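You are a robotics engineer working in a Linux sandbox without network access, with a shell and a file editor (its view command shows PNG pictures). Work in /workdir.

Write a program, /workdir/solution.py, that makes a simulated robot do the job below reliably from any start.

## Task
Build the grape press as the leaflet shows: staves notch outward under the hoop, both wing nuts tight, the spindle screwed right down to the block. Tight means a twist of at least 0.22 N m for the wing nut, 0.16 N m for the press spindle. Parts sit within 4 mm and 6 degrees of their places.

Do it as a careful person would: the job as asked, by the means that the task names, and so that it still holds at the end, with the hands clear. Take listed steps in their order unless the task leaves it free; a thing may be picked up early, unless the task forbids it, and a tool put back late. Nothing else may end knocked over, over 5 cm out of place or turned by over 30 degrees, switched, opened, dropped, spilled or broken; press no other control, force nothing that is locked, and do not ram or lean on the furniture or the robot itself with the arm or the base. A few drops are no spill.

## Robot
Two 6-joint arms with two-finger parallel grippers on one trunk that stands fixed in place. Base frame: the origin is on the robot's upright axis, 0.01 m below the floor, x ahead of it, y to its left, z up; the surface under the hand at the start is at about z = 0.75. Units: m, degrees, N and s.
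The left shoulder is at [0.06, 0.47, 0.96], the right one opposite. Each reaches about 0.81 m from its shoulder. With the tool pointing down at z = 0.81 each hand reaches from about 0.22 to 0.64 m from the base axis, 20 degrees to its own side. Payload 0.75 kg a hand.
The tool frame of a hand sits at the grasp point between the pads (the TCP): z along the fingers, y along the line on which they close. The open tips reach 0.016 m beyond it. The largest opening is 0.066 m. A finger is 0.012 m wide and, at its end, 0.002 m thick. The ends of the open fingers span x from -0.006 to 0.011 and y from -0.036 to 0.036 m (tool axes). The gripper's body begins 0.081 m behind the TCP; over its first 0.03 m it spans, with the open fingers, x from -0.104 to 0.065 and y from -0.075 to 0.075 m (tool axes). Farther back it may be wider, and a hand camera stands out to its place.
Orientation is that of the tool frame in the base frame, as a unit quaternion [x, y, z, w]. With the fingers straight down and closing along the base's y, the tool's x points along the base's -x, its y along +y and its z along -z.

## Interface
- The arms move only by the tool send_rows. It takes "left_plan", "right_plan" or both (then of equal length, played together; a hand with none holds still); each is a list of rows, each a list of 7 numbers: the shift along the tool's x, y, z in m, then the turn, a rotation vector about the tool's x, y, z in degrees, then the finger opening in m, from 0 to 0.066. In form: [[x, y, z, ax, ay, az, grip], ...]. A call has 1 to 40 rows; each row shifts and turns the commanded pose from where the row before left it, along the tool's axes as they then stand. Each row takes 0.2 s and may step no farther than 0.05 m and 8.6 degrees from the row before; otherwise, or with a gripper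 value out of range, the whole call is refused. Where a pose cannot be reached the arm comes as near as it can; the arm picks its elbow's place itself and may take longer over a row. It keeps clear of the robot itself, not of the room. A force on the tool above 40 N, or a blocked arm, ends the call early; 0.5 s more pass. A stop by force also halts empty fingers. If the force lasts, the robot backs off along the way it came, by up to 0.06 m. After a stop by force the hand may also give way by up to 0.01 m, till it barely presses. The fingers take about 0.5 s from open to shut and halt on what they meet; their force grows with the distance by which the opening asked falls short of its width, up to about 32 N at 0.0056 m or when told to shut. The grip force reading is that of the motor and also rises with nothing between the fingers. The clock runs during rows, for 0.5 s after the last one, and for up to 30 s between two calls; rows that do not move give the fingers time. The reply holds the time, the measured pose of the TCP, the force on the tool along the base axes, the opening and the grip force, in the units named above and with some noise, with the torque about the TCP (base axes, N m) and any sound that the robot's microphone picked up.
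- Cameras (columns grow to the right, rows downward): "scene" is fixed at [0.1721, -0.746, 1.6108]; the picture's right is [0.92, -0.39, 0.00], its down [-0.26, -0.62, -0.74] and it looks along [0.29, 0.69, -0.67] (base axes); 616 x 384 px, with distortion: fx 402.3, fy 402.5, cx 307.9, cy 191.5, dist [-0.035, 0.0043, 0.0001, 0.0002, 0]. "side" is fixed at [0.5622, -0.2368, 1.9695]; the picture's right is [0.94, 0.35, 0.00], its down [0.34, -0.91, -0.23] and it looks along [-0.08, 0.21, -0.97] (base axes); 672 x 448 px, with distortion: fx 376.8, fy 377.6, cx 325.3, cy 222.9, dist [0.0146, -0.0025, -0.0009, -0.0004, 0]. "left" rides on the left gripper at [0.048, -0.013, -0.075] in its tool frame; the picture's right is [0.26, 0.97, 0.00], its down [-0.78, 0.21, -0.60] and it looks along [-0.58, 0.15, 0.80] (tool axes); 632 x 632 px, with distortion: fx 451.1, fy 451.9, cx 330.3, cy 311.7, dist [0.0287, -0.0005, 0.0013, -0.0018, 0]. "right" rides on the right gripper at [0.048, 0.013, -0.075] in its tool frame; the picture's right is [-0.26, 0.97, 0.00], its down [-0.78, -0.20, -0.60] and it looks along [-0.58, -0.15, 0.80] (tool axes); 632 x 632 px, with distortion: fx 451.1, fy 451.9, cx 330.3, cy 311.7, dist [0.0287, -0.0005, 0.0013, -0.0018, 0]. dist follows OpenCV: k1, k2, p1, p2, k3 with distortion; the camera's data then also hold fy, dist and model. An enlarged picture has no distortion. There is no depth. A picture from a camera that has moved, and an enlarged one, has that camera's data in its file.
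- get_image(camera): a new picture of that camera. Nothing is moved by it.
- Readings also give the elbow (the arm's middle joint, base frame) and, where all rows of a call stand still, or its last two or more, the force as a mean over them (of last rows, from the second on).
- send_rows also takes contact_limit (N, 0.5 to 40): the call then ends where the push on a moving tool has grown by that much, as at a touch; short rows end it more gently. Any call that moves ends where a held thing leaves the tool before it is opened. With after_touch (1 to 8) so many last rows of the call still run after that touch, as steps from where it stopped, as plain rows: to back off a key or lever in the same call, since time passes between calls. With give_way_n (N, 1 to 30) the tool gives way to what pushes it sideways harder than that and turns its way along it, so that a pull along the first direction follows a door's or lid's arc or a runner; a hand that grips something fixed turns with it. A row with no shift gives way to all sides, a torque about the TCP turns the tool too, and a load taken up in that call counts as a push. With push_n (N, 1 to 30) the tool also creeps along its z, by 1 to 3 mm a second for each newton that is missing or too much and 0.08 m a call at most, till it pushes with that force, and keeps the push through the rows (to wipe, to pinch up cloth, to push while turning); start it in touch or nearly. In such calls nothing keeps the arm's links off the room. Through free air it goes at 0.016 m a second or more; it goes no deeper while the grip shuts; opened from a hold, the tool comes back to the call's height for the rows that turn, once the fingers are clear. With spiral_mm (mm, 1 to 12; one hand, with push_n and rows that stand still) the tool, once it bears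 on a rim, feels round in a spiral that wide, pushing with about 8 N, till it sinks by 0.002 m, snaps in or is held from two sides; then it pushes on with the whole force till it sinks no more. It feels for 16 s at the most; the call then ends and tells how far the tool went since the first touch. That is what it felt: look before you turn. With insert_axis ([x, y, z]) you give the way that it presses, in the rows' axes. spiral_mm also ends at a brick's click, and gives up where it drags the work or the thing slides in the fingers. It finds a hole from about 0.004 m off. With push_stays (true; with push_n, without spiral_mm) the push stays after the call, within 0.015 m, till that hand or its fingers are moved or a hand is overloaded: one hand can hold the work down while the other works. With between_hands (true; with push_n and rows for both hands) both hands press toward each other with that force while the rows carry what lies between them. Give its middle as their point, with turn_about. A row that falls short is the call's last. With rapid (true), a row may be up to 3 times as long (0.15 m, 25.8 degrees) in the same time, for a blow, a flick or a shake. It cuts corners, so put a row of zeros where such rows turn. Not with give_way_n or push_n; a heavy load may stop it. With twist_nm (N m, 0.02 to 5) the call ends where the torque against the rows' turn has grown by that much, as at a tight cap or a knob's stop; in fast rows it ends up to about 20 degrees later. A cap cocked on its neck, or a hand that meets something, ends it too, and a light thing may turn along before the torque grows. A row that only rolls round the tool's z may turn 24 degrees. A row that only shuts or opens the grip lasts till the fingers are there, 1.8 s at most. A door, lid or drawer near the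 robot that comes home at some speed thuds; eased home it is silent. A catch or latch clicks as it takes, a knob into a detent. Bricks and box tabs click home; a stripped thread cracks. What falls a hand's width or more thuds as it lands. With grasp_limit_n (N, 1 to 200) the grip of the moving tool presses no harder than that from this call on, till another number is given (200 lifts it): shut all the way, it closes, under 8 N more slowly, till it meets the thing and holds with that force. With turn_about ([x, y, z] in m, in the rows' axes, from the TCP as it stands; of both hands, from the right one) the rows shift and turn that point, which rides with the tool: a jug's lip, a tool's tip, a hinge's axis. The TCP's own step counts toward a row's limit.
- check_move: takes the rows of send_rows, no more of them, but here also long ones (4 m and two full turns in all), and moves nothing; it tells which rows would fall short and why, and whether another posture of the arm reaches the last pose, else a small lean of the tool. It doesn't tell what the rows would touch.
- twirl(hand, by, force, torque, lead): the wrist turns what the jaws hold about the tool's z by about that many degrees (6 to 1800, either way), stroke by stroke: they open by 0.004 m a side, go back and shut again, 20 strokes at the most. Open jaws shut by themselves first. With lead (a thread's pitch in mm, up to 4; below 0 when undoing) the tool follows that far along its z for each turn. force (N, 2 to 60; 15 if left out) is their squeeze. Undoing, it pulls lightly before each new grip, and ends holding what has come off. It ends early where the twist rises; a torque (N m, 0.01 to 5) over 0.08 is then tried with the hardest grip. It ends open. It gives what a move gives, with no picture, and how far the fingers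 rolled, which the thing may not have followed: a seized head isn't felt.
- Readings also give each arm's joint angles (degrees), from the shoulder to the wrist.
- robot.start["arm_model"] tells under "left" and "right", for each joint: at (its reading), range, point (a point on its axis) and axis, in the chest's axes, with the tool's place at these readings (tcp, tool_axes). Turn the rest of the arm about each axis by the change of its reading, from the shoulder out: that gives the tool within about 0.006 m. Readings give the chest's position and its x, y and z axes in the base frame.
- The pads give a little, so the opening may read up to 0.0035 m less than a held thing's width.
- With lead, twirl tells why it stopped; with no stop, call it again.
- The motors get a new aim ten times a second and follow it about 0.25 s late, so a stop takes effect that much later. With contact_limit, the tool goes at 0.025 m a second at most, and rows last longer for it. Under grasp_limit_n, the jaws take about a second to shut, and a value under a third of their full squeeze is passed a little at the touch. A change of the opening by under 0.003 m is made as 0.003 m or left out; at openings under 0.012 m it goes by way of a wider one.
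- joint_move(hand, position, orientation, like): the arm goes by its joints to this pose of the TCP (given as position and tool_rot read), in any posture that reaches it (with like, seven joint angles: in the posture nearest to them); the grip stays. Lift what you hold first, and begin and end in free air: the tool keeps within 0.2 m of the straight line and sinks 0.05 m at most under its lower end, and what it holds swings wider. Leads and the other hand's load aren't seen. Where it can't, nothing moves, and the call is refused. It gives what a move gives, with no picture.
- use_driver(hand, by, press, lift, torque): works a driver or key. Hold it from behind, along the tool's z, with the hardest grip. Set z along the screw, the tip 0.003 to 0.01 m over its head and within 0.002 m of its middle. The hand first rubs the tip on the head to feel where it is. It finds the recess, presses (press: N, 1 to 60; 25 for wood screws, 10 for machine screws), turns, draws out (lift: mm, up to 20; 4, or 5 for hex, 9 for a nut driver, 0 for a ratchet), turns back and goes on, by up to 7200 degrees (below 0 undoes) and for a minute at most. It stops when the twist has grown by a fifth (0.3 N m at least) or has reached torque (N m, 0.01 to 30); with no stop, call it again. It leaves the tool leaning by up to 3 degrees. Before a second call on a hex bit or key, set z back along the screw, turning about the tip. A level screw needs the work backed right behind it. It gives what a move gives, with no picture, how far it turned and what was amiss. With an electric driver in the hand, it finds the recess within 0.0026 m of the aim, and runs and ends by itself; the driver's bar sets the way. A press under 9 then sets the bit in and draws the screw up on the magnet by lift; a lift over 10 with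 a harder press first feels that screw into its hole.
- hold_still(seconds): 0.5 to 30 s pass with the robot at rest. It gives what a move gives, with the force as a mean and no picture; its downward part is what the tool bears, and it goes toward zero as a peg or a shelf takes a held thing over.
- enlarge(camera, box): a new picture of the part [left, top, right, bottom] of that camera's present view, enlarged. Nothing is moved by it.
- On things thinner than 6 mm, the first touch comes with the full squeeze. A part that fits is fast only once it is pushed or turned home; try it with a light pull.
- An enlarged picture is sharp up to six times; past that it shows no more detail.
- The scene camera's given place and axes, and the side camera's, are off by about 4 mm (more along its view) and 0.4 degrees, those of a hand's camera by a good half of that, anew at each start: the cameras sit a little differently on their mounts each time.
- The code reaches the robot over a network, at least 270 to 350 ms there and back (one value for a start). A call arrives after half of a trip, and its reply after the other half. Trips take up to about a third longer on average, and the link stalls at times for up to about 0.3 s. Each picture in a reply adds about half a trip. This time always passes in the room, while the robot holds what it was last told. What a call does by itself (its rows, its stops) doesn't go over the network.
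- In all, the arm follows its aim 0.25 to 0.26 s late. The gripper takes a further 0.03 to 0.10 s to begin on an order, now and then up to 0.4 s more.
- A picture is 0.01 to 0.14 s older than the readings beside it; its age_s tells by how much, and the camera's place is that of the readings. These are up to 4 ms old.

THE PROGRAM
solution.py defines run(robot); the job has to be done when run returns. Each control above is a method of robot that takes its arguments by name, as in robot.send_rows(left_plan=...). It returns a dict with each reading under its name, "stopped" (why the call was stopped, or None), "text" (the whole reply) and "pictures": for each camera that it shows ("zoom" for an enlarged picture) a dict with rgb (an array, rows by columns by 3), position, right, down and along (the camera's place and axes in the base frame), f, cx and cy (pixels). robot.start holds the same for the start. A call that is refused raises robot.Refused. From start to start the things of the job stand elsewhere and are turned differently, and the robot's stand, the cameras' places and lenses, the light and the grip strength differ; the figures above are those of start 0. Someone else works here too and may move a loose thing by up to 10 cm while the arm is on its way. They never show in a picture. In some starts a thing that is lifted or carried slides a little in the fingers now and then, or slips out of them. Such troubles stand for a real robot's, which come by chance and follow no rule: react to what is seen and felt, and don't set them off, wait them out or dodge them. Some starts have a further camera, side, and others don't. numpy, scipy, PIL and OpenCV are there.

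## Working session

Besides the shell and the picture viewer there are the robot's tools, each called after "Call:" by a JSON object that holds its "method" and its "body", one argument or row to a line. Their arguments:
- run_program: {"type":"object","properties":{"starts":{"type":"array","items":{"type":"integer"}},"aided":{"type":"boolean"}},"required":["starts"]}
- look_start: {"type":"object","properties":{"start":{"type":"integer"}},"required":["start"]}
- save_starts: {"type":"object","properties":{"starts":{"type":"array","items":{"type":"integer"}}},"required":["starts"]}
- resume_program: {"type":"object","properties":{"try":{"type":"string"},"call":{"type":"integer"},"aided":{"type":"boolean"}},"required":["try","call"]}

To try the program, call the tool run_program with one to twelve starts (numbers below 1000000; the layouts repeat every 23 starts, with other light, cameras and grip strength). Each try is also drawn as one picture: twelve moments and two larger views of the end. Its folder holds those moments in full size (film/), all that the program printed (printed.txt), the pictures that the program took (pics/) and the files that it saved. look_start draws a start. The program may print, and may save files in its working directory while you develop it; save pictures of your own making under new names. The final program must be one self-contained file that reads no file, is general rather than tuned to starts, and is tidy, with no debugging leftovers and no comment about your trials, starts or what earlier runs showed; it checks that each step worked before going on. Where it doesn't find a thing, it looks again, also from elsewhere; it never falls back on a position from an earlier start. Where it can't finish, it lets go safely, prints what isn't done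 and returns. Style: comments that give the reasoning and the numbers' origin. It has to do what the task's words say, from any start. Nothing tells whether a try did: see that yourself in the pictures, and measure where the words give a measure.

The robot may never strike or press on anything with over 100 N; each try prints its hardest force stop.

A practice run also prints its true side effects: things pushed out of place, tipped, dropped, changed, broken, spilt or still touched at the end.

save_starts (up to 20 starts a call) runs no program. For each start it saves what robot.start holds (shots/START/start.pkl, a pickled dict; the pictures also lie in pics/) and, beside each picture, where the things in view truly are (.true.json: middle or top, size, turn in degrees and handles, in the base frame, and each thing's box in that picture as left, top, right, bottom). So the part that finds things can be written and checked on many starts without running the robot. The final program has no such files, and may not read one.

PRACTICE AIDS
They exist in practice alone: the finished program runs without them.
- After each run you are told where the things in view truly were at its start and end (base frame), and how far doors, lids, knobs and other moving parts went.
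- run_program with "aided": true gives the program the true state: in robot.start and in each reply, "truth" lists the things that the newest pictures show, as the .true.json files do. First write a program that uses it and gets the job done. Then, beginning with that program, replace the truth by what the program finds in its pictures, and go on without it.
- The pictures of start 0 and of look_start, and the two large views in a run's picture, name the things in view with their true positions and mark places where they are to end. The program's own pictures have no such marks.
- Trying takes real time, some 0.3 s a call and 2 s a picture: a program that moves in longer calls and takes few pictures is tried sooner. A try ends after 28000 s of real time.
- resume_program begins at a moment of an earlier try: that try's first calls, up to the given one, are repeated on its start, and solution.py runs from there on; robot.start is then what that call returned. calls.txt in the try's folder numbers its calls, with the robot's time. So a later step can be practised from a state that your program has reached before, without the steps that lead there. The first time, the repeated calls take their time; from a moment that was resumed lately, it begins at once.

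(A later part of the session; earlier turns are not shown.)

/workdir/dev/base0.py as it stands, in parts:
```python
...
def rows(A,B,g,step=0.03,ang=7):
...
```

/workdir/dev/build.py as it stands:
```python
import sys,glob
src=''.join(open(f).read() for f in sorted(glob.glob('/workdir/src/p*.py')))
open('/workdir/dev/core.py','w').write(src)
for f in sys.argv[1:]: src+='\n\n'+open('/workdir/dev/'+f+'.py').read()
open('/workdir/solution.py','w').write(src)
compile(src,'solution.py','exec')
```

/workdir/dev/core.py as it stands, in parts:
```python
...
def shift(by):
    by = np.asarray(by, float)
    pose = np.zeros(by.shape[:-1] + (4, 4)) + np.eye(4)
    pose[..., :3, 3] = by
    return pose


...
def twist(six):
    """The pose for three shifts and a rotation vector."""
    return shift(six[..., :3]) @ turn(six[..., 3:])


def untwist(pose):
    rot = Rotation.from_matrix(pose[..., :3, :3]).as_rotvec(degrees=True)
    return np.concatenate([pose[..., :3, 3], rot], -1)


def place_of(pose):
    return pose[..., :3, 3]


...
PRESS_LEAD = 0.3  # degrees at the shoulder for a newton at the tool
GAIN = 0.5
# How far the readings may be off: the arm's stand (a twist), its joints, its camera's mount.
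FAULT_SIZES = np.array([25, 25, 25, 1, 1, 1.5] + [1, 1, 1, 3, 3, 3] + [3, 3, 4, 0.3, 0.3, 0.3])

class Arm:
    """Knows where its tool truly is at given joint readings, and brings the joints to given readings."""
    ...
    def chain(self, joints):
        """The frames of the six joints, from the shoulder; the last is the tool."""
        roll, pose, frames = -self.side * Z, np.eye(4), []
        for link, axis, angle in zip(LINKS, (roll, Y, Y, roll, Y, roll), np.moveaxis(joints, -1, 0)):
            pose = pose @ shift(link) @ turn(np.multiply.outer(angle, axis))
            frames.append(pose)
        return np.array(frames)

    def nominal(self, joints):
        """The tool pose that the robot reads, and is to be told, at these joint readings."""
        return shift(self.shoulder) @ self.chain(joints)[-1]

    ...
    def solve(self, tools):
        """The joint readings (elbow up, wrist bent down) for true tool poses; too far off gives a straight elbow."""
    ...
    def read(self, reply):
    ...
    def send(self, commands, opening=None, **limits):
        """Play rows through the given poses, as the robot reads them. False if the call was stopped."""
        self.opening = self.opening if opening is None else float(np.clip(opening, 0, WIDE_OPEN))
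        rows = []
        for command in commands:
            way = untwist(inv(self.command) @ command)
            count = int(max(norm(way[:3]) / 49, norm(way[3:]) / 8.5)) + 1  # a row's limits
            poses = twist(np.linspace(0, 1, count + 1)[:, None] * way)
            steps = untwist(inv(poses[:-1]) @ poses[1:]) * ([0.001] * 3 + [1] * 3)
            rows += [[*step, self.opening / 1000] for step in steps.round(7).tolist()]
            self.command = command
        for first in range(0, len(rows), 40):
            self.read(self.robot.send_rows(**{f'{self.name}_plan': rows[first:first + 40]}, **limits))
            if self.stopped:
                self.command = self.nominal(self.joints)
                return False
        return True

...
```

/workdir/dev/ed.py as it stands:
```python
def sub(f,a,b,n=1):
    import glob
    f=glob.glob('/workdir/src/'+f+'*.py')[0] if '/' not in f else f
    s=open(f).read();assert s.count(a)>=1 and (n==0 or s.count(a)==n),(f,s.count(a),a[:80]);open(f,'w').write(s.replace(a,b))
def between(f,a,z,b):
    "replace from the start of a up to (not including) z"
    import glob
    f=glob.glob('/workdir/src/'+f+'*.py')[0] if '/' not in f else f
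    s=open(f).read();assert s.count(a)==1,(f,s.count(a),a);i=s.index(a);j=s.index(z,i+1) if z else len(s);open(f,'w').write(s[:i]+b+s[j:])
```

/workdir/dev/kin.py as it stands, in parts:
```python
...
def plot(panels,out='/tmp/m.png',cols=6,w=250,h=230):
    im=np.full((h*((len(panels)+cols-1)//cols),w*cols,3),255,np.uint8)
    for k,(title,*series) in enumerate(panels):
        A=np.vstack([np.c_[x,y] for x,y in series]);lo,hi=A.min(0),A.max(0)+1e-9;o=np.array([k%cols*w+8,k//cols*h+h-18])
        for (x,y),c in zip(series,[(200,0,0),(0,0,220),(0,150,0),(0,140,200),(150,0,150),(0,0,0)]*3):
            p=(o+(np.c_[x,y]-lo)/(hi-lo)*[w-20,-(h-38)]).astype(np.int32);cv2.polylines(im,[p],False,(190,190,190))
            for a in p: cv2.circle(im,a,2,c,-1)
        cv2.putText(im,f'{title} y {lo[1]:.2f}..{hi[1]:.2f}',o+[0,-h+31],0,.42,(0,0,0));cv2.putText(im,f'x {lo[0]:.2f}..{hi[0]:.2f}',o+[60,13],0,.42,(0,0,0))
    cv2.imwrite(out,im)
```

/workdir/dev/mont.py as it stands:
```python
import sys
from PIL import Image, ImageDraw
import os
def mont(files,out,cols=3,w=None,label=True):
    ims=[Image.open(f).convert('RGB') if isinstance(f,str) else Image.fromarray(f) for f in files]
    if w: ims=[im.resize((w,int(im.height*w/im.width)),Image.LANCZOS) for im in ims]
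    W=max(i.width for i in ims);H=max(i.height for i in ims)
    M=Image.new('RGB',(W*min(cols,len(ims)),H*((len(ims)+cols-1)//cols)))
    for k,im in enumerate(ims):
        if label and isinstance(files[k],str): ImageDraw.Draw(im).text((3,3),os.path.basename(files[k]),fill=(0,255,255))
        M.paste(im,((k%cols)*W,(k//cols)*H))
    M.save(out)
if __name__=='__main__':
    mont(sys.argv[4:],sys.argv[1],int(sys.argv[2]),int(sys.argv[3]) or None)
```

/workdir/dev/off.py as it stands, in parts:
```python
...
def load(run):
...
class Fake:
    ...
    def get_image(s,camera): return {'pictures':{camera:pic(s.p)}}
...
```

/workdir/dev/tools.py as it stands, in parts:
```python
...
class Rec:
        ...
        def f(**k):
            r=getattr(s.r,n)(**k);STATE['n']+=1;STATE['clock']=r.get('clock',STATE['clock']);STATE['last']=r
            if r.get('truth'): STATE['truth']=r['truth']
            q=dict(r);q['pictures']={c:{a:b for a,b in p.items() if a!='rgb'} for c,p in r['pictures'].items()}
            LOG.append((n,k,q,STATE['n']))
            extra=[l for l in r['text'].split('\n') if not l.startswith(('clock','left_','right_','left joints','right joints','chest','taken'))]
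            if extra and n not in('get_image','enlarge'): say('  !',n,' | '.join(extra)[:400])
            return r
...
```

View /tmp/m.png

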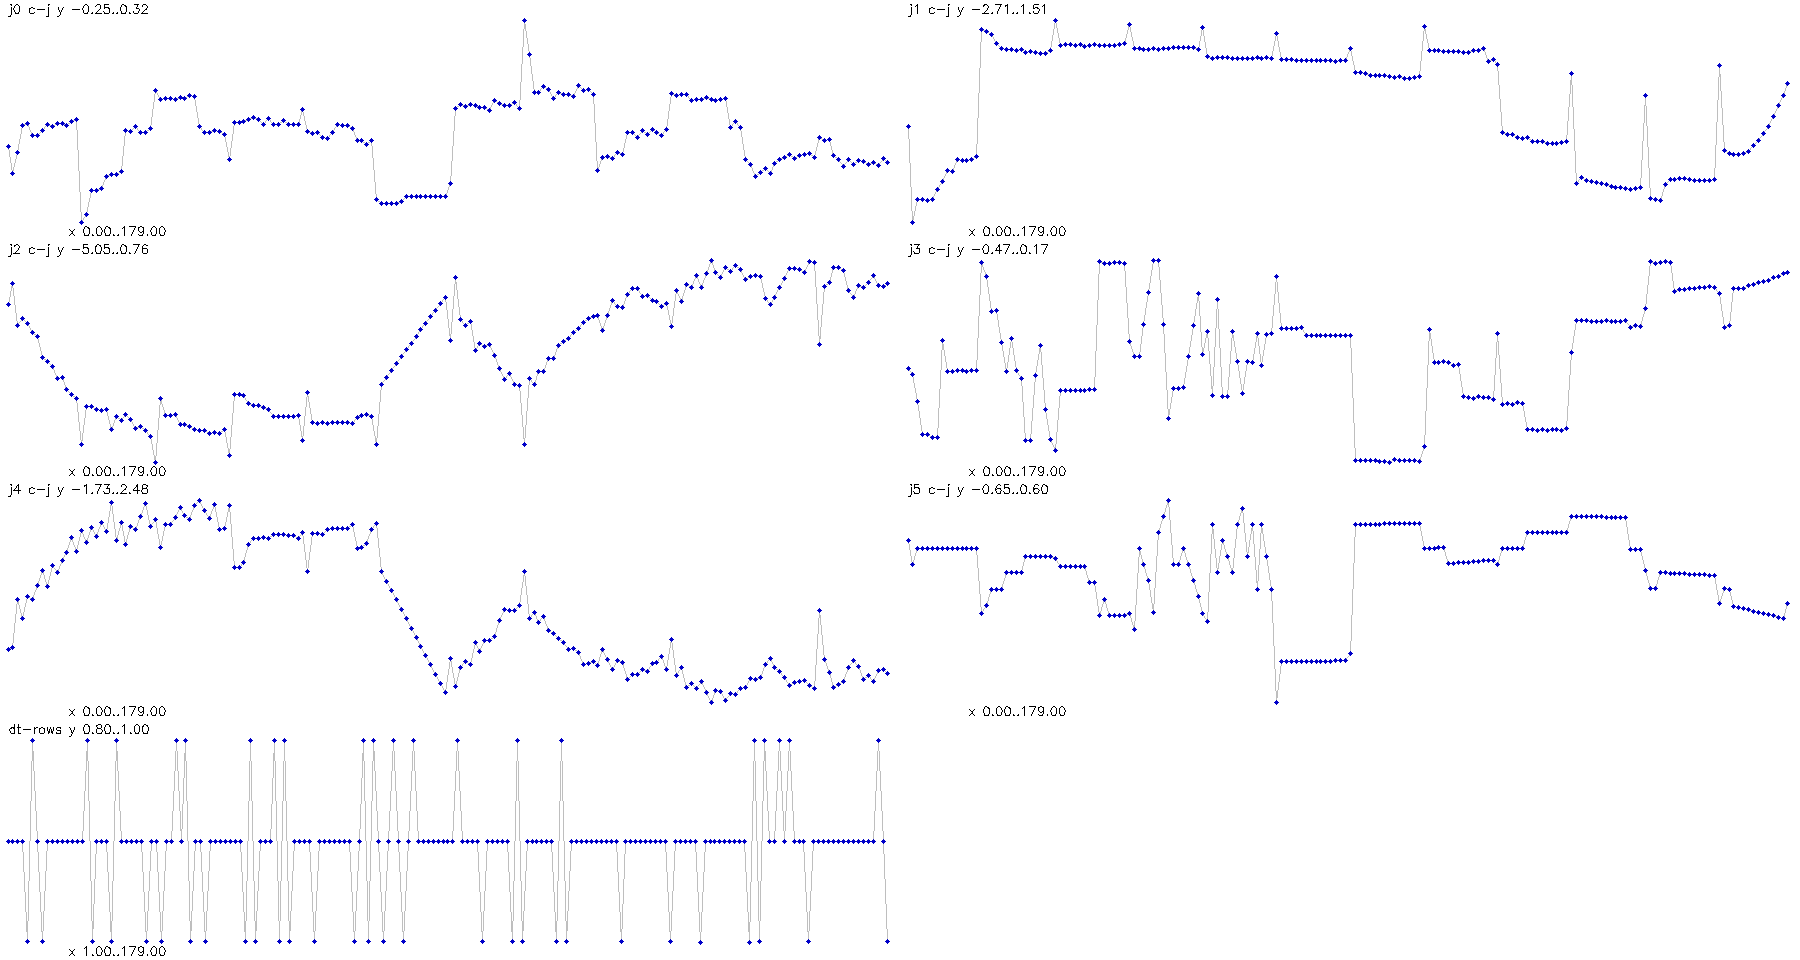

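```bash
cd /workdir && cat > /tmp/a.py <<'E'
import sys;sys.path.insert(0,'/workdir/dev')
from off import *
def series(run,name,dp=4,da=7):
    L=pickle.load(open('/workdir/runs/'+run+'/log.pkl','rb'));a=Arm(Fake(pickle.load(open('/workdir/shots/0/start.pkl','rb'))),name);a.read(L[0][2]);cmd=a.nominal(a.joints);out=[]
    for n,k,q,i in L[1:]:
        if n=='joint_move' and k['hand']==name:
            cmd=shift(np.array(k['position'])*1000);cmd[:3,:3]=Rotation.from_quat(k['orientation']).as_matrix();a.read(q);nr=0
        elif n=='send_rows' and name+'_plan' in k:
            for r in k[name+'_plan']: cmd=cmd@twist(np.r_[np.round(r[:3],dp)*1000,np.round(r[3:6],da)])
            a.read(q);nr=len(k[name+'_plan'])
            if q['stopped']: cmd=a.nominal(a.joints)
        else: continue
        out.append((i,nr,a.solve(cmd),a.joints.copy(),q[name+'_contact_force'],q[name+'_torque'],q['clock']))
    return out
E
cat > /tmp/d.py <<'E'
import sys;sys.path.insert(0,'/tmp')
from a import *
from kin import plot
for run,h in(('014_start0','right'),('013_start0','right'),('012_start0','left')):
  for dp,da in((7,7),(4,7),(4,2),(4,1)):
    o=series(run,h,dp,da)[2:];E=np.array([x[2]-x[3] for x in o]);print(run,dp,da,'sd',E.std(0),'step',np.median(abs(np.diff(E,axis=0)),0))
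E
OMP_NUM_THREADS=1 python3 /tmp/d.py; head -c 900 runs/014_start0/calls.txt
```

```text
014_start0 7 7 sd [0.098 1.192 1.69  0.185 1.348 0.257] step [0.009 0.019 0.167 0.003 0.174 0.002]
014_start0 4 7 sd [0.094 0.804 0.44  0.177 0.365 0.253] step [0.009 0.034 0.127 0.003 0.125 0.001]
014_start0 4 2 sd [0.094 0.804 0.437 0.178 0.36  0.255] step [0.009 0.034 0.12  0.004 0.126 0.001]
014_start0 4 1 sd [0.101 1.446 2.786 0.245 3.257 0.358] step [0.009 0.114 0.22  0.004 0.141 0.004]
013_start0 7 7 sd [0.146 1.161 0.46  0.251 0.361 0.26 ] step [0.051 0.303 0.198 0.172 0.278 0.126]
013_start0 4 7 sd [0.147 1.164 0.445 0.251 0.353 0.259] step [0.051 0.305 0.194 0.171 0.27  0.126]
013_start0 4 2 sd [0.146 1.166 0.435 0.251 0.337 0.251] step [0.051 0.303 0.205 0.178 0.27  0.13 ]
013_start0 4 1 sd [0.164 1.171 0.546 0.432 0.487 0.336] step [0.054 0.312 0.223 0.187 0.257 0.151]
012_start0 7 7 sd [0.243 1.158 0.463 0.31  0.37  0.297] step [0.032 0.367 0.205 0.135 0.194 0.1  ]
012_start0 4 7 sd [0.231 1.153 0.471 0.31  0.401 0.3  ] step [0.034 0.36  0.209 0.133 0.195 0.102]
012_start0 4 2 sd [0.226 1.151 0.46  0.308 0.386 0.299] step [0.033 0.359 0.207 0.13  0.192 0.106]
012_start0 4 1 sd [0.53  1.621 2.293 0.656 1.517 0.814] step [0.042 0.374 0.203 0.153 0.203 0.107]
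1 4.5 s send_rows
2 5.7 s joint_move
3 9.4 s send_rows
4 11.9 s send_rows
5 16.0 s send_rows
6 20.1 s send_rows
7 24.2 s send_rows
8 28.2 s send_rows
9 32.4 s send_rows
10 36.5 s send_rows
11 40.5 s send_rows
12 44.6 s send_rows
13 48.7 s send_rows
14 52.8 s send_rows
15 56.9 s send_rows
16 61.0 s send_rows
17 65.1 s send_rows
18 67.0 s send_rows
19 69.3 s send_rows
20 71.7 s send_rows
21 73.9 s send_rows
22 76.2 s send_rows
23 78.5 s send_rows
24 80.8 s send_rows
25 83.0 s send_rows
26 85.4 s send_rows
27 87.7 s send_rows
28 90.0 s send_rows
29 92.3 s send_rows
30 94.6 s send_rows
31 96.9 s send_rows
32 99.1 s send_rows
33 101.0 s send_rows
34 103.1 s send_rows
35 104.3 s send_rows
36 105.6 s send_rows
37 106.9 s send_rows
38 108.3 s send_rows
39 109.6 s send_rows
40 111.0 s send_rows
41 112.2 s send_rows
42 113.5 s send_rows
43 114.8 s send_rows
44 116.0 s send_rows
45 117.3 s send_row
```

```bash
cd /workdir && cat > /tmp/d.py <<'E'
import sys;sys.path.insert(0,'/tmp')
from a import *
from kin import plot
o=series('014_start0','right',4,2)[2:]
C=np.array([x[2] for x in o]);J=np.array([x[3] for x in o]);n=np.arange(len(o))
pan=[(f'j{k} c-j',(n,(C-J)[:,k])) for k in (1,2,4)]
plot(pan,cols=1,w=1500,h=260)
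for x in o[112:122]+o[32:42]: print(x[0],x[1],x[2],x[3],x[4],x[5])
E
rm -f /tmp/m.png; OMP_NUM_THREADS=1 python3 /tmp/d.py
```

```text
115 9 [-34.765  33.315  57.719  -0.161  53.117   0.149] [-34.892  34.218  57.4    -0.098  53.793   0.   ] [7.6, -6.0, 7.5] [0.16, 0.49, 0.05]
116 9 [-34.766  33.399  57.912  -0.161  52.84    0.15 ] [-34.888  34.239  57.624   0.003  53.506   0.   ] [6.7, -4.9, 7.5] [0.2, 0.45, 0.01]
117 9 [-34.766  33.484  58.103  -0.161  52.564   0.15 ] [-34.886  34.242  57.901   0.004  53.285   0.   ] [4.8, -1.6, 5.8] [0.2, 0.44, 0.01]
118 9 [-34.766  33.572  58.29   -0.162  52.289   0.151] [-34.88   34.226  58.105   0.005  52.894   0.   ] [6.6, -4.7, 7.3] [0.23, 0.42, 0.03]
119 9 [-34.767  33.661  58.473  -0.162  52.016   0.151] [-34.911  34.249  58.326  -0.003  52.604   0.   ] [6.5, -4.9, 7.9] [0.27, 0.43, 0.04]
120 9 [-34.767  33.752  58.654  -0.162  51.745   0.152] [-34.898  34.229  58.491   0.001  52.482   0.   ] [5.6, -5.7, 7.9] [0.27, 0.41, 0.02]
121 9 [-34.767  33.846  58.831  -0.163  51.474   0.153] [-34.899  34.524  58.713   0.     52.102   0.   ] [-10.0, 6.9, 0.2] [-0.01, 0.08, -0.02]
122 9 [-34.767  33.94   59.005  -0.163  51.206   0.153] [-34.886  34.503  58.998   0.004  51.697   0.   ] [5.5, -4.1, 7.1] [0.23, 0.41, 0.02]
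123 5 [-34.99   34.367  47.824  -0.065  61.74    0.152] [-34.885  34.931  47.973  -0.096  62.259   0.   ] [-24.6, 17.4, -10.5] [-0.21, -0.37, -0.01]
124 9 [-35.032  31.124  54.513   0.118  55.623   0.16 ] [-34.974  33.087  55.165   0.307  55.774  -0.1  ] [21.9, -14.2, 5.6] [0.23, 0.43, -0.02]
35 2 [-34.91   33.335  57.218  -0.249  54.555   0.147] [-35.011  34.079  57.08   -0.103  54.691   0.   ] [7.1, -5.0, 8.3] [0.33, 0.35, 0.0]
36 2 [-34.91   33.345  57.196  -0.248  54.867   0.146] [-35.01   34.087  57.083  -0.103  54.99    0.   ] [0.0, -0.5, 3.0] [-0.14, -0.06, 0.04]
37 2 [-34.91   33.356  57.174  -0.247  55.178   0.145] [-35.006  34.096  57.051  -0.102  55.159   0.   ] [1.7, -1.9, 3.7] [-0.19, -0.22, 0.03]
38 2 [-34.91   33.366  57.152  -0.246  55.49    0.145] [-35.013  34.089  57.344  -0.103  55.256   0.   ] [0.9, -0.4, 1.5] [-0.32, -0.27, 0.04]
39 2 [-34.91   33.376  57.13   -0.245  55.802   0.144] [-35.011  34.124  57.318  -0.103  55.706   0.   ] [0.2, -1.3, 2.0] [-0.31, -0.34, 0.03]
40 2 [-34.91   33.386  57.108  -0.244  56.114   0.144] [-35.02   34.1    57.396  -0.105  56.097   0.1  ] [-1.9, 0.4, -0.9] [-0.28, -0.31, 0.04]
41 2 [-34.91   33.396  57.086  -0.243  56.425   0.143] [-35.016  34.088  57.488  -0.104  56.094   0.1  ] [8.1, -6.9, 6.8] [0.06, 0.12, 0.03]
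42 2 [-34.91   33.407  57.064  -0.242  56.737   0.142] [-34.931  34.113  57.494  -0.508  56.29    0.3  ] [3.3, -3.3, 3.2] [-0.1, -0.25, 0.01]
43 2 [-34.91   33.417  57.042  -0.241  57.049   0.142] [-34.913  34.096  57.502  -0.503  56.804   0.2  ] [-2.1, 1.4, -0.4] [-0.29, -0.23, 0.01]
44 2 [-34.91   33.428  57.02   -0.24   57.36    0.141] [-34.913  34.097  57.577  -0.504  57.281   0.3  ] [-7.8, 5.9, -2.7] [-0.31, -0.3, 0.04]
```

View /tmp/m.png

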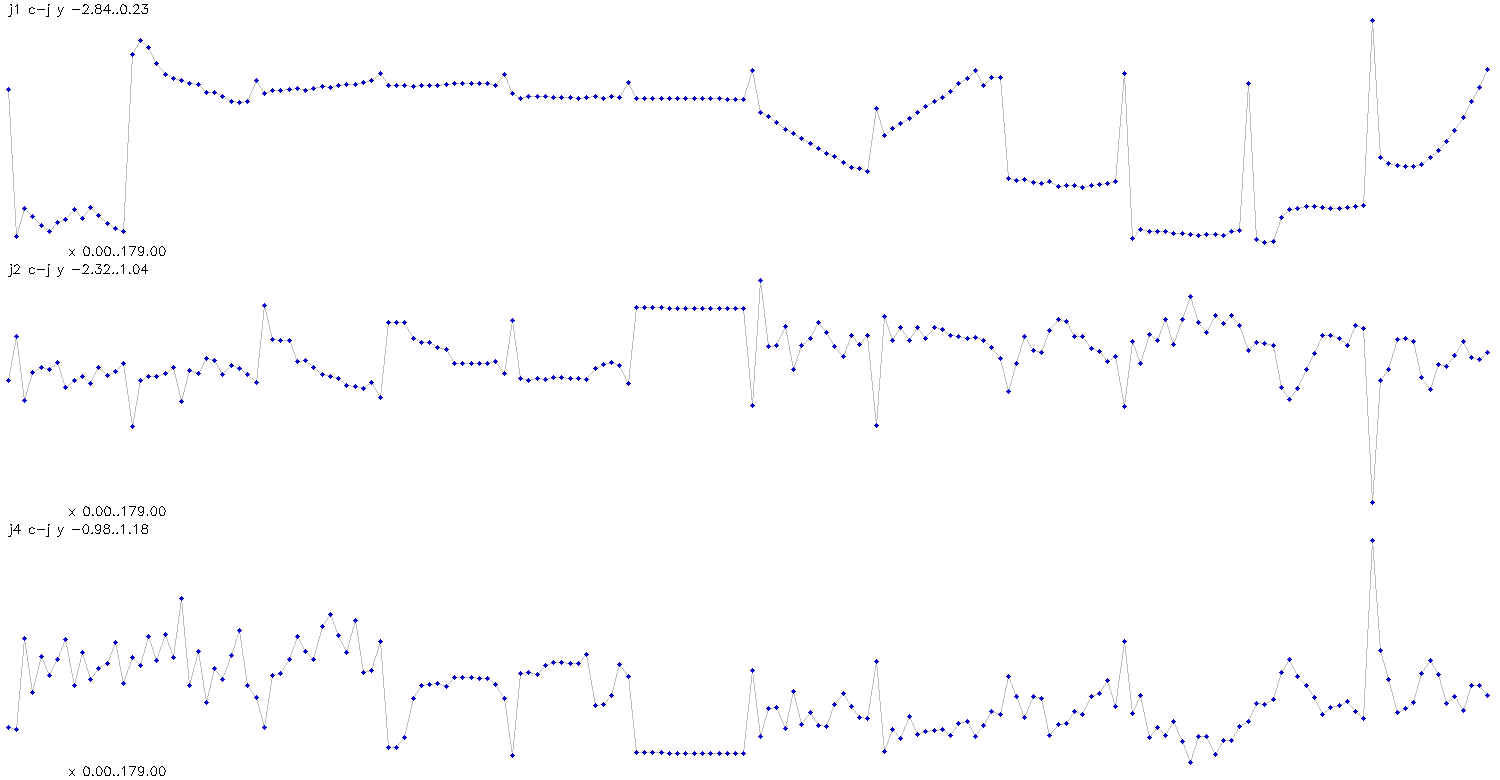

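```bash
cd /workdir && cat > /tmp/e.py <<'E'
import sys;sys.path.insert(0,'/workdir/dev')
from off import *
def fopp(a,j,tau=(0,4,-3.)):
    F=a.chain(j);p=place_of(F[5]);s=place_of(F[1]);e=place_of(F[2]);ax=F[1][...,:3,1]
    J=np.stack([np.cross(Z,p),np.cross(ax,p-s),np.cross(ax,p-e)],-2)/1000
    return norm(np.linalg.solve(J,np.broadcast_to(np.array(tau)[:,None],J.shape[:-1]+(1,)))[...,0],axis=-1)
st=pickle.load(open('/workdir/shots/0/start.pkl','rb'));out=[];R=[]
for run in sorted(os.listdir('runs')):
  if run<'011' or not os.path.exists(f'runs/{run}/log.pkl'): continue
  L=pickle.load(open('/workdir/runs/'+run+'/log.pkl','rb'))
  for name in('left','right'):
    a=Arm(Fake(st),name);a.read(L[0][2]);cmd=a.nominal(a.joints)
    for n,k,q,i in L[1:]:
        if n=='joint_move' and k['hand']==name:
            cmd=shift(np.array(k['position'])*1000);cmd[:3,:3]=Rotation.from_quat(k['orientation']).as_matrix();a.read(q)
        elif n=='send_rows' and name+'_plan' in k:
            C=[cmd]
            for r in k[name+'_plan']: cmd=cmd@twist(np.r_[np.round(r[:3],4)*1000,np.round(r[3:6],2)]);C.append(cmd)
            a.read(q);J=a.solve(np.array(C));d=np.diff(J,axis=0);f=fopp(a,J[1:])
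            if q['stopped']: cmd=a.nominal(a.joints);print('STOP',run,i,a.joints,fopp(a,a.joints).round(),d[1:3,1:3].ravel(),str(q['stopped'])[:110],q[name+'_contact_force'])
            else:
                R.append((fopp(a,a.joints),norm(q[name+'_contact_force'])))
                for s in(1,-1):
                    m=(s*d[:,1]>.2)&(s*d[:,2]<-.2)
                    if m.sum()>1: b=(f*m).argmax();out.append((f[b].round(),s,run,i,d[b,1:3],J[b,1:5]))
for s in(1,-1):
    for o in sorted((o for o in out if o[1]==s),key=lambda o:-o[0])[:9]: print(*o)
R=np.array(R)
for lo in range(10,50,4):
    m=(R[:,0]>=lo)&(R[:,0]<lo+4)
    if m.any(): print(lo,m.sum(),np.percentile(R[m,1],[50,90,100]))
E
OMP_NUM_THREADS=1 python3 /tmp/e.py
```

```text
STOP 012_start0 498 [ 18.21  43.49  71.4  -26.1   79.6  -58.6 ] 25.0 [-1.55 -0.19 -1.47 -0.35] stopped in row 5 (right hand): the held thing left the tool; the commanded pose is now the measured one [6.5, 3.1, 0.5]
STOP 012_start13 296 [  9.69  54.21  60.5   19.5   41.8  -30.3 ] 29.0 [-1.53 -0.05 -1.45 -0.28] stopped in row 5 (right hand): the force on the tool passed its limit at 40 N (the readings are from after the [-2.6, -0.1, 0.0]
STOP 012_start13 298 [  9.71  54.05  60.47  18.6   43.16 -29.5 ] 29.0 [-1.5  -0.12 -1.41 -0.32] stopped in row 4 (right hand): the force on the tool passed its limit at 40 N (the readings are from after the [-10.7, -2.2, 0.0]
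STOP 012_start13 299 [  9.85  53.8   60.57  17.89  44.08 -28.8 ] 29.0 [-1.49 -0.14 -1.4  -0.32] stopped in row 4 (right hand): the force on the tool passed its limit at 40 N (the readings are from after the [3.8, 1.1, 1.2]
STOP 012_start13 300 [  9.82  53.62  60.88  17.6   44.18 -28.5 ] 29.0 [-1.48 -0.17 -1.38 -0.35] stopped in row 4 (right hand): the force on the tool passed its limit at 40 N (the readings are from after the [6.5, 1.2, 0.5]
STOP 012_start13 301 [  9.92  53.45  60.9   16.9   45.99 -28.1 ] 28.0 [-1.47 -0.17 -1.38 -0.34] stopped in row 4 (right hand): the force on the tool passed its limit at 40 N (the readings are from after the [9.0, 2.7, -0.3]
39.0 1 011_start0 128 [ 0.37 -0.78] [ 39.83  42.57 -28.16  45.28]
39.0 1 011_start0 128 [ 0.37 -0.78] [ 39.83  42.57 -28.16  45.28]
39.0 1 011_start13 128 [ 0.37 -0.78] [ 39.83  42.57 -28.16  45.28]
39.0 1 011_start13 128 [ 0.37 -0.78] [ 39.83  42.57 -28.16  45.28]
39.0 1 011_start22 128 [ 0.37 -0.78] [ 39.83  42.57 -28.16  45.28]
39.0 1 011_start22 128 [ 0.37 -0.78] [ 39.83  42.57 -28.16  45.28]
39.0 1 011_start9 128 [ 0.37 -0.78] [ 39.83  42.57 -28.16  45.28]
39.0 1 011_start9 128 [ 0.37 -0.78] [ 39.83  42.57 -28.16  45.28]
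38.0 1 011_start0 183 [ 0.39 -0.78] [35.46 44.75 18.82 37.94]
41.0 -1 012_start13 140 [-2.36  3.77] [-23.59 144.84  36.93  53.58]
40.0 -1 011_start0 185 [-0.96  1.31] [31.85 40.99 23.33 34.36]
40.0 -1 011_start0 185 [-0.96  1.31] [31.85 40.99 23.33 34.36]
40.0 -1 011_start13 185 [-0.96  1.31] [31.85 40.99 23.33 34.36]
40.0 -1 011_start13 185 [-0.96  1.31] [31.85 40.99 23.33 34.36]
40.0 -1 011_start22 185 [-0.96  1.31] [31.85 40.99 23.33 34.36]
40.0 -1 011_start22 185 [-0.96  1.31] [31.85 40.99 23.33 34.36]
40.0 -1 011_start9 185 [-0.96  1.31] [31.85 40.99 23.33 34.36]
40.0 -1 011_start9 185 [-0.96  1.31] [31.85 40.99 23.33 34.36]
22 870 [ 8.45 21.07 34.81]
26 1168 [10.21 24.56 38.51]
30 338 [15.77 31.86 35.11]
34 292 [12.03 30.98 37.16]
38 335 [12.82 30.86 38.02]
```

```bash
cd /workdir && cat > /tmp/f.py <<'E'
import sys;sys.path.insert(0,'/tmp')
from a import *
L=pickle.load(open('runs/012_start13/log.pkl','rb'))
for n,k,q,i in L[296:298]: print(i,n,q['stopped'])
for x in series('012_start13','right',4,2):
    if x[0]>284: print(x[0],x[1],x[6],x[2]-x[3],x[3],x[4],x[5],L[x[0]][2]['right_finger_gap'])
E
OMP_NUM_THREADS=1 python3 /tmp/f.py; ls runs/012_start13/film runs/012_start13/d029* ; grep -n "^\[29[0-9]\|^\[28[2-9]" runs/012_start13/trace.txt | cut -c1-220
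```

```text
296 send_rows stopped in row 5 (right hand): the force on the tool passed its limit at 40 N (the readings are from after the stop); the commanded pose is now the measured one
297 get_image None
285 2 462.8 [-0.19 -2.09 -0.01  0.41 -0.2  -0.26] [  9.87  52.28  59.78  19.2   41.59 -29.6 ] [7.0, 1.7, -2.7] [0.12, -0.09, -0.06] 0.0454
286 5 464.6 [-0.09 -0.35 -0.44 -0.1  -0.36  0.33] [  9.79  54.69  60.51  20.7   39.11 -31.5 ] [-10.2, -1.0, 4.9] [0.01, 0.36, 0.14] 0.0454
287 2 465.9 [-0.03 -0.37 -0.73 -0.45  0.04  0.33] [  9.78  54.69  60.5   20.7   39.1  -31.4 ] [-3.5, 0.0, 4.2] [0.07, 0.38, 0.13] 0.0454
288 2 467.2 [-0.03 -0.39 -0.71 -0.35  0.04  0.23] [  9.8   54.69  60.5   20.6   39.1  -31.3 ] [-8.7, -2.4, 3.6] [-0.01, 0.23, 0.03] 0.0454
289 2 468.4 [-0.05 -0.39 -0.7  -0.33  0.04  0.43] [  9.79  54.7   60.49  20.6   39.09 -31.5 ] [-1.1, -0.9, 4.2] [-0.07, 0.33, 0.13] 0.0454
290 2 469.7 [-0.04 -0.41 -0.69 -0.33  0.04  0.43] [  9.79  54.7   60.49  20.6   39.09 -31.5 ] [-1.7, 1.4, 4.6] [-0.06, 0.39, 0.14] 0.0454
291 2 471.0 [-0.04 -0.41 -0.69 -0.33  0.04  0.43] [  9.79  54.7   60.49  20.6   39.09 -31.5 ] [-1.2, -0.1, 4.5] [-0.03, 0.35, 0.15] 0.0454
293 2 472.8 [-0.09 -0.37 -0.23  0.25 -0.81 -0.16] [  9.68  54.95  60.11  21.19  39.09 -32.  ] [-20.5, -2.8, 6.1] [-0.17, 0.25, 0.08] 0.0454
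294 2 474.1 [-0.02 -0.87 -0.32  0.14 -0.02 -0.14] [  9.7   54.92  60.3   21.3   38.3  -32.  ] [6.0, 1.9, 0.9] [0.07, 0.03, -0.03] 0.0454
295 2 475.5 [-0.02 -0.87 -0.32  0.14 -0.02 -0.14] [  9.7   54.92  60.3   21.3   38.3  -32.  ] [7.2, 1.2, 1.5] [0.11, 0.36, 0.11] 0.0308
296 5 477.3 [ 0.  0. -0. -0.  0.  0.] [  9.69  54.21  60.5   19.5   41.8  -30.3 ] [-2.6, -0.1, 0.0] [-0.15, 0.39, 0.15] 0.0308
298 19 479.5 [ 0.  0. -0.  0.  0.  0.] [  9.71  54.05  60.47  18.6   43.16 -29.5 ] [-10.7, -2.2, 0.0] [-0.12, 0.4, 0.1] 0.0308
299 19 481.2 [ 0. -0.  0.  0.  0. -0.] [  9.85  53.8   60.57  17.89  44.08 -28.8 ] [3.8, 1.1, 1.2] [-0.1, 0.38, 0.11] 0.0308
300 19 482.7 [-0. -0.  0.  0. -0. -0.] [  9.82  53.62  60.88  17.6   44.18 -28.5 ] [6.5, 1.2, 0.5] [-0.13, 0.33, 0.11] 0.0308
301 19 484.4 [-0.  0. -0. -0.  0.  0.] [  9.92  53.45  60.9   16.9   45.99 -28.1 ] [9.0, 2.7, -0.3] [-0.17, 0.33, 0.1] 0.0308
runs/012_start13/d0292_079_take0.jpg
runs/012_start13/d0297_080_check_hold0.jpg

runs/012_start13/film:
00_0s.png
01_22s.png
02_56s.png
03_80s.png
04_108s.png
05_138s.png
06_176s.png
07_219s.png
08_271s.png
09_320s.png
10_395s.png
11_485s.png
157:[283 458s]     inspect sup 0.70 n 331 [-1.8 -5.9 -2.8 -0.  -0.  -0.3] sd [0.2 0.1 0.3 0.2 0.2 0.1]
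158:[283 458s] TAKE press beam True right 32 [ 0.   0.  20.5] cost 0.1 goal 0 at [ 686.2 -315.9  757.2] ([0.688, -0.31, 0.759], -86.0, 0, [0.748, 0.77])
159:[285 463s]    settle True 1 [ 0.7  0.5 -0.1] q [  9.9  52.3  59.8  19.2  41.6 -29.6] drag [0.3 0.1]
160:[291 471s]    settle False 6 [-1.7  0.1 -1.4] q [  9.8  54.7  60.5  20.6  39.1 -31.5] drag [0.3 0.2]
161:[292 471s]     take sup 0.79 n 418 [ 0.7  0.5 -1.4  0.3 -0.3  0.3] sd [0.1 0.1 0.1 0.1 0.1 0.1]
162:[294 474s]    settle True 2 [ 0.7 -0.   0.3] q [  9.7  54.9  60.3  21.3  38.3 -32. ] drag [0.3 0.2]
163:[296 477s]   ! send_rows stops so far: 1, the hardest at 40 N | stopped in row 5 (right hand): the force on the tool passed its limit at 40 N (the readings are from after the stop); the commanded pose is now the meas
164:[297 477s]     check_hold sup 0.76 n 428 [-0.3 -0.1 -0.2  0.6 -4.  -0.6] sd [0.  0.  0.1 0.2 0.1 0.1]
165:[297 477s] held True gap 30.8 22.5
166:[297 477s] PUT 0 0.1 [489.4 -24.7 910.3   0.    0.    4.3]
167:[298 480s]   ! send_rows stops so far: 2, the hardest at 40 N | stopped in row 4 (right hand): the force on the tool passed its limit at 40 N (the readings are from after the stop); the commanded pose is now the meas
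168:[299 481s]   ! send_rows stops so far: 3, the hardest at 40 N | stopped in row 4 (right hand): the force on the tool passed its limit at 40 N (the readings are from after the stop); the commanded pose is now the meas
```

```bash
cd /workdir && rm -f /tmp/m.png; python3 dev/mont.py /tmp/m.png 2 700 runs/012_start13/d0297_080_check_hold0.jpg runs/012_start13/film/11_485s.png; grep -n "beam\|^\[49\|^\[50" runs/012_start0/trace.txt | cut -c1-200
```

```text
16:[49 75s]     calibrate sup 0.61 n 1082 [-3.8  6.6  1.5  0.  -0.4  0.2] sd [0.6 0.6 0.3 0.1 0.1 0.1]
172:[367 580s] TAKE press beam True right 32 [ 0.   0.  20.5] cost 22.3 goal 0 at [ 649.  -323.5  768.4] ([0.641, -0.332, 0.761], -85.0, 0, [0.75, 0.772])
196:[422 666s] TAKE press beam True right 32 [ 0.   0.  20.5] cost 21.6 goal 1 at [ 565.7 -419.   783.3] ([0.554, -0.424, 0.777], -93.0, 7, [0.75, 0.804])
221:[476 751s] TAKE press beam True right 32 [ 0.   0.  20.5] cost 21.2 goal 1 at [ 559.1 -409.3  784.9] ([0.548, -0.414, 0.778], -84.0, 8, [0.75, 0.805])
224:[490 772s]     take sup 0.51 n 405 [ 0.7  0.4 -0.5 -0.4  0.2 -0.3] sd [0.  0.  0.1 0.2 0.2 0.1]
225:[496 780s]    settle False 6 [-2.9 -0.  -4.6] q [ 18.1  48.   71.9 -26.9  75.3 -56.1] drag [0.7 0.6]
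226:[498 784s]   ! send_rows stopped in row 5 (right hand): the held thing left the tool; the commanded pose is now the measured one
227:[499 784s]     check_hold sup 0.06 n 151 [-4.   1.3  0.3 -1.  -2.8 -2.3] sd [0.6 0.4 1.2 1.5 2.8 1.8]
228:[499 784s] held False gap 0.0 24.8
229:[499 784s] Traceback (most recent call last):
241:[499 784s] END real 739 cpu 21
```

View /tmp/m.png

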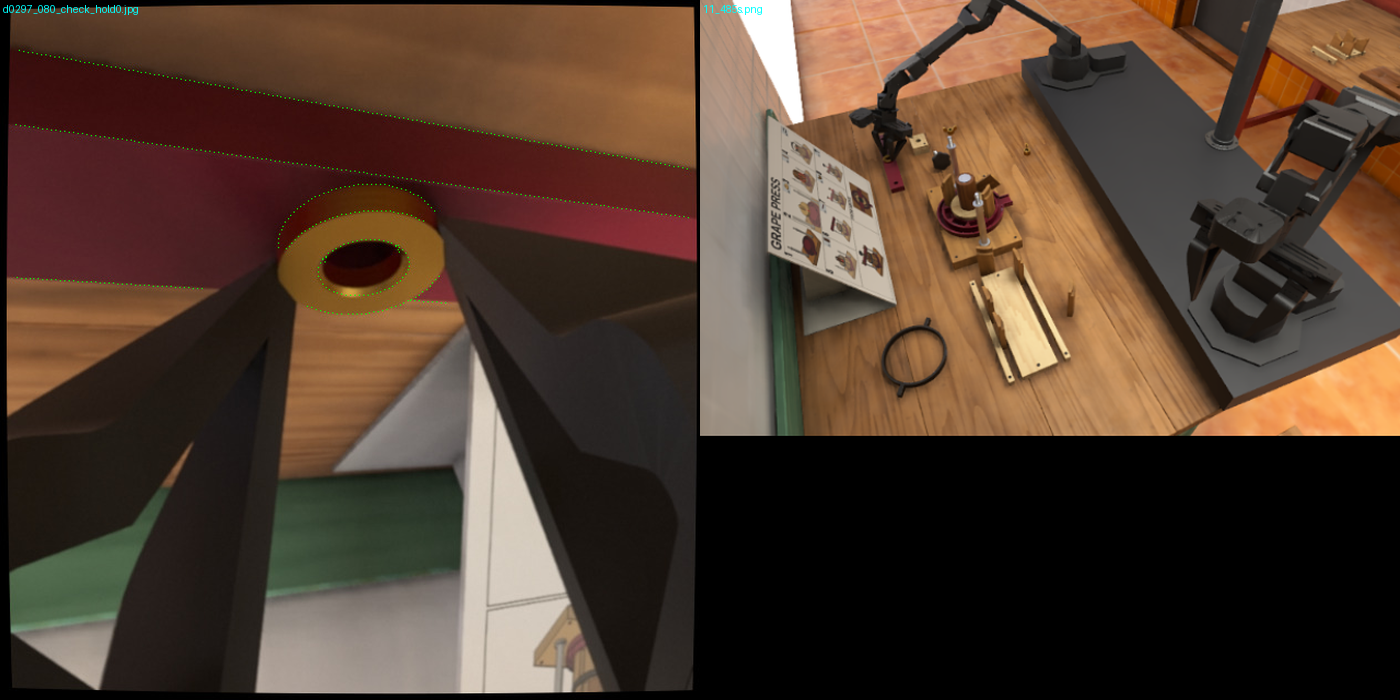

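```bash
cd /workdir && cat > /tmp/ed1.py <<'E'
import sys;sys.path.insert(0,'/workdir/dev')
from ed import *
between('p3',"            poses = twist(np.linspace(0, 1, count + 1)[:, None] * way)\n","        for first in",
"""            for pose in self.command @ twist(np.linspace(0, 1, count + 1)[1:, None] * way):
                step = np.round(untwist(inv(self.command) @ pose) / ROW_GRAIN) * ROW_GRAIN
                self.command = self.command @ twist(step)
                rows.append([*(step[:3] / 1000).tolist(), *step[3:].tolist(), self.opening / 1000])
""")
sub('p3',"GAIN = 0.5\n","GAIN = 0.5\nROW_GRAIN = np.array([0.1] * 3 + [0.01] * 3)  # the robot rounds a row to this\n")
E
python3 /tmp/ed1.py; cat > dev/x2.py <<'E'
@guarded
def run(robot):
    np.set_printoptions(precision=2);print(os.path.exists('/workdir/runs/012_start13/ck_281.pkl'))
    a=Arm(robot,'right') if 'right' in robot.start['pictures'] else None
    if a is None:
        robot.start=dict(robot.start,pictures=robot.get_image(camera='right')['pictures']);a=Arm(robot,'right')
    a.opening=0;a.command=a.nominal(a.joints+[-0.02,-0.87,-0.32,0.14,-0.02,-0.14])
    def mv(d,rows=1):
        c=a.solve(a.command);cs=a.nominal(c+np.arange(1,rows+1)[:,None]*np.array(d));ok=a.send([*cs,cs[-1]]);r=STATE['last']
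        print(d[1:3],rows,ok,(a.solve(a.command)-a.joints)[[1,2,4]],a.joints[[1,2,4]],r['right_contact_force'],r['right_torque'],a.gap)
    for i in range(9): mv([0,-.7,0,0,0,0])
    for d,r in((.3,5),(.6,4),(1,3),(1.5,3),(3,3)):
        mv([0,-d,0,0,0,0],r)
E
python3 dev/build.py tools x2
```

```text
(no output)
```

Call:
{"method": "resume_program", "body": {
  "try": "012_start13",
  "call": 295,
  "aided": true
}}

```text
start 13: the program ran to its end; ended at 497 s after 15 calls; force stops 4, the hardest at 40 N; side effects: bpress beam is still touched; picture: runs/015_start13/film.png
truly, at the start (base frame, m): oak stave middle [0.308, 0.388, 0.796], turned 118.0 degrees; oak stave middle [0.421, 0.319, 0.796], turned -176.0 degrees; oak stave middle [0.352, 0.303, 0.796], turned 153.0 degrees; oak stave middle [0.43, 0.189, 0.796], turned -176.0 degrees; oak stave middle [0.524, 0.436, 0.796], turned 28.0 degrees; oak stave middle [0.511, 0.325, 0.796], turned -176.0 degrees; oak stave middle [0.515, 0.261, 0.796], turned -176.0 degrees; oak stave middle [0.495, 0.152, 0.796], turned 70.0 degrees; iron hoop middle [0.683, 0.299, 0.755], turned -29.0 degrees; pressing plate middle [0.397, -0.207, 0.769], turned -27.0 degrees; pressing block middle [0.639, -0.106, 0.791], turned 154.0 degrees; press beam middle [0.688, -0.31, 0.759], turned -86.0 degrees; wing nut middle [0.28, -0.227, 0.76], turned -108.0 degrees; wing nut middle [0.471, -0.401, 0.76], turned -1.0 degrees; press spindle middle [0.537, -0.277, 0.766], turned -91.0 degrees
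truly, at the end (base frame, m): oak stave middle [0.449, 0.017, 0.832], turned 139.0 degrees; oak stave middle [0.44, -0.048, 0.835], turned -129.0 degrees; oak stave middle [0.352, 0.303, 0.796], turned 153.0 degrees; oak stave middle [0.43, 0.189, 0.796], turned -176.0 degrees; oak stave middle [0.532, -0.056, 0.832], turned -41.0 degrees; oak stave middle [0.511, 0.325, 0.796], turned -176.0 degrees; oak stave middle [0.515, 0.261, 0.796], turned -176.0 degrees; oak stave middle [0.495, 0.152, 0.796], turned 70.0 degrees; iron hoop middle [0.683, 0.299, 0.755], turned -29.0 degrees; pressing plate middle [0.491, -0.017, 0.823], turned 3.0 degrees; pressing block middle [0.491, -0.017, 0.857], turned 157.0 degrees; press beam middle [0.687, -0.31, 0.777], turned -86.0 degrees; wing nut middle [0.28, -0.227, 0.76], turned -108.0 degrees; wing nut middle [0.471, -0.401, 0.76], turned -1.0 degrees; press spindle middle [0.528, -0.278, 0.766], turned -148.0 degrees; leaflet middle [0.81, -0.038, 0.881], turned -87.0 degrees
True
[-0.7, 0] 1 True [-1.59 -0.32 -0.01] [54.94 60.28 38.27] [-7.1, 0.2, -0.2] [-0.15, -0.41, -0.13] 30.8
[-0.7, 0] 1 True [-2.29 -0.24 -0.31] [54.94 60.2  38.58] [16.8, 2.9, -3.6] [-0.09, 0.38, 0.12] 30.8
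[-0.7, 0] 1 True [-2.99 -0.25 -0.21] [54.94 60.2  38.49] [13.2, 0.7, -7.1] [0.21, 0.24, 0.12] 30.8
[-0.7, 0] 1 True [-3.69 -0.26 -0.21] [54.94 60.2  38.49] [18.0, 3.3, -11.3] [0.06, -0.17, -0.1] 30.8
[-0.7, 0] 1 True [-4.09 -0.28 -0.22] [54.64 60.22 38.5 ] [25.8, 4.2, -14.6] [-0.09, -0.23, -0.03] 30.8
[-0.7, 0] 1 True [-4.73 -0.44 -0.2 ] [54.58 60.37 38.48] [27.0, 4.2, -16.0] [0.1, 0.03, -0.04] 30.8
[-0.7, 0] 1 True [-5.44 -0.43 -0.38] [54.59 60.35 38.67] [24.8, 5.3, -20.6] [-0.02, -0.31, -0.09] 30.8
[-0.7, 0] 1 False [-0. -0.  0.] [54.6  60.51 38.51] [0.0, 0.1, -1.0] [-0.09, -0.3, -0.02] 30.8
[-0.7, 0] 1 True [-0.68 -0.01 -0.22] [54.57 60.53 38.73] [0.1, -1.3, -3.9] [0.1, -0.26, -0.15] 30.8
[-0.3, 0] 5 True [-2.21 -0.05 -0.27] [54.6  60.57 38.78] [14.5, 2.4, -10.1] [-0.04, 0.02, 0.01] 30.8
[-0.6, 0] 4 True [-2.69 -0.09 -0.41] [52.68 60.6  38.91] [16.8, 2.2, -13.4] [0.07, -0.27, -0.14] 30.8
[-1, 0] 3 False [ 0. -0. -0.] [52.46 60.73 38.81] [-2.6, 0.2, -1.2] [-0.08, -0.13, -0.1] 30.8
[-1.5, 0] 3 False [ 0. -0. -0.] [52.44 61.11 38.8 ] [-0.9, 0.9, -0.1] [-0.08, -0.15, -0.03] 30.8
[-3, 0] 3 False [-0.  0.  0.] [52.4 61.8 38.8] [-18.4, -2.9, -1.7] [-0.03, -0.27, -0.11] 30.8
```

```bash
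cd /workdir && cat > /tmp/f.py <<'E'
import sys;sys.path.insert(0,'/tmp')
from a import *
from kin import plot
pan=[]
a=Arm(Fake(pickle.load(open('/workdir/shots/0/start.pkl','rb'))),'left')
for run in('011_start13','011_start0','012_start13','012_start0'):
  for h in('left','right'):
    o=series(run,h,4,2)[2:]
    if len(o)<20: continue
    C=np.array([x[2] for x in o]);J=np.array([x[3] for x in o]);d=np.diff(J[:,1],prepend=J[0,1]);E=(C-J)[:,1]
    pan.append((run+h+' lead vs shoulder',*[(J[m,1],E[m]) for m in(d<-.1,abs(d)<=.1,d>.1)]))
plot(pan,cols=2,w=800,h=260)
E
sed -i 's/;cv2.polylines(im,\[p\],False,(190,190,190))//' dev/kin.py; rm -f /tmp/m.png; OMP_NUM_THREADS=1 python3 /tmp/f.py; ls runs/015_start13 runs/015_start13/film
```

```text
runs/015_start13:
calls.txt
film
film.png
log.pkl
pics
printed.txt
solution.py
trace.txt

runs/015_start13/film:
00_0s.png
01_26s.png
02_56s.png
03_87s.png
04_116s.png
05_145s.png
06_176s.png
07_219s.png
08_271s.png
09_337s.png
10_416s.png
11_497s.png
```

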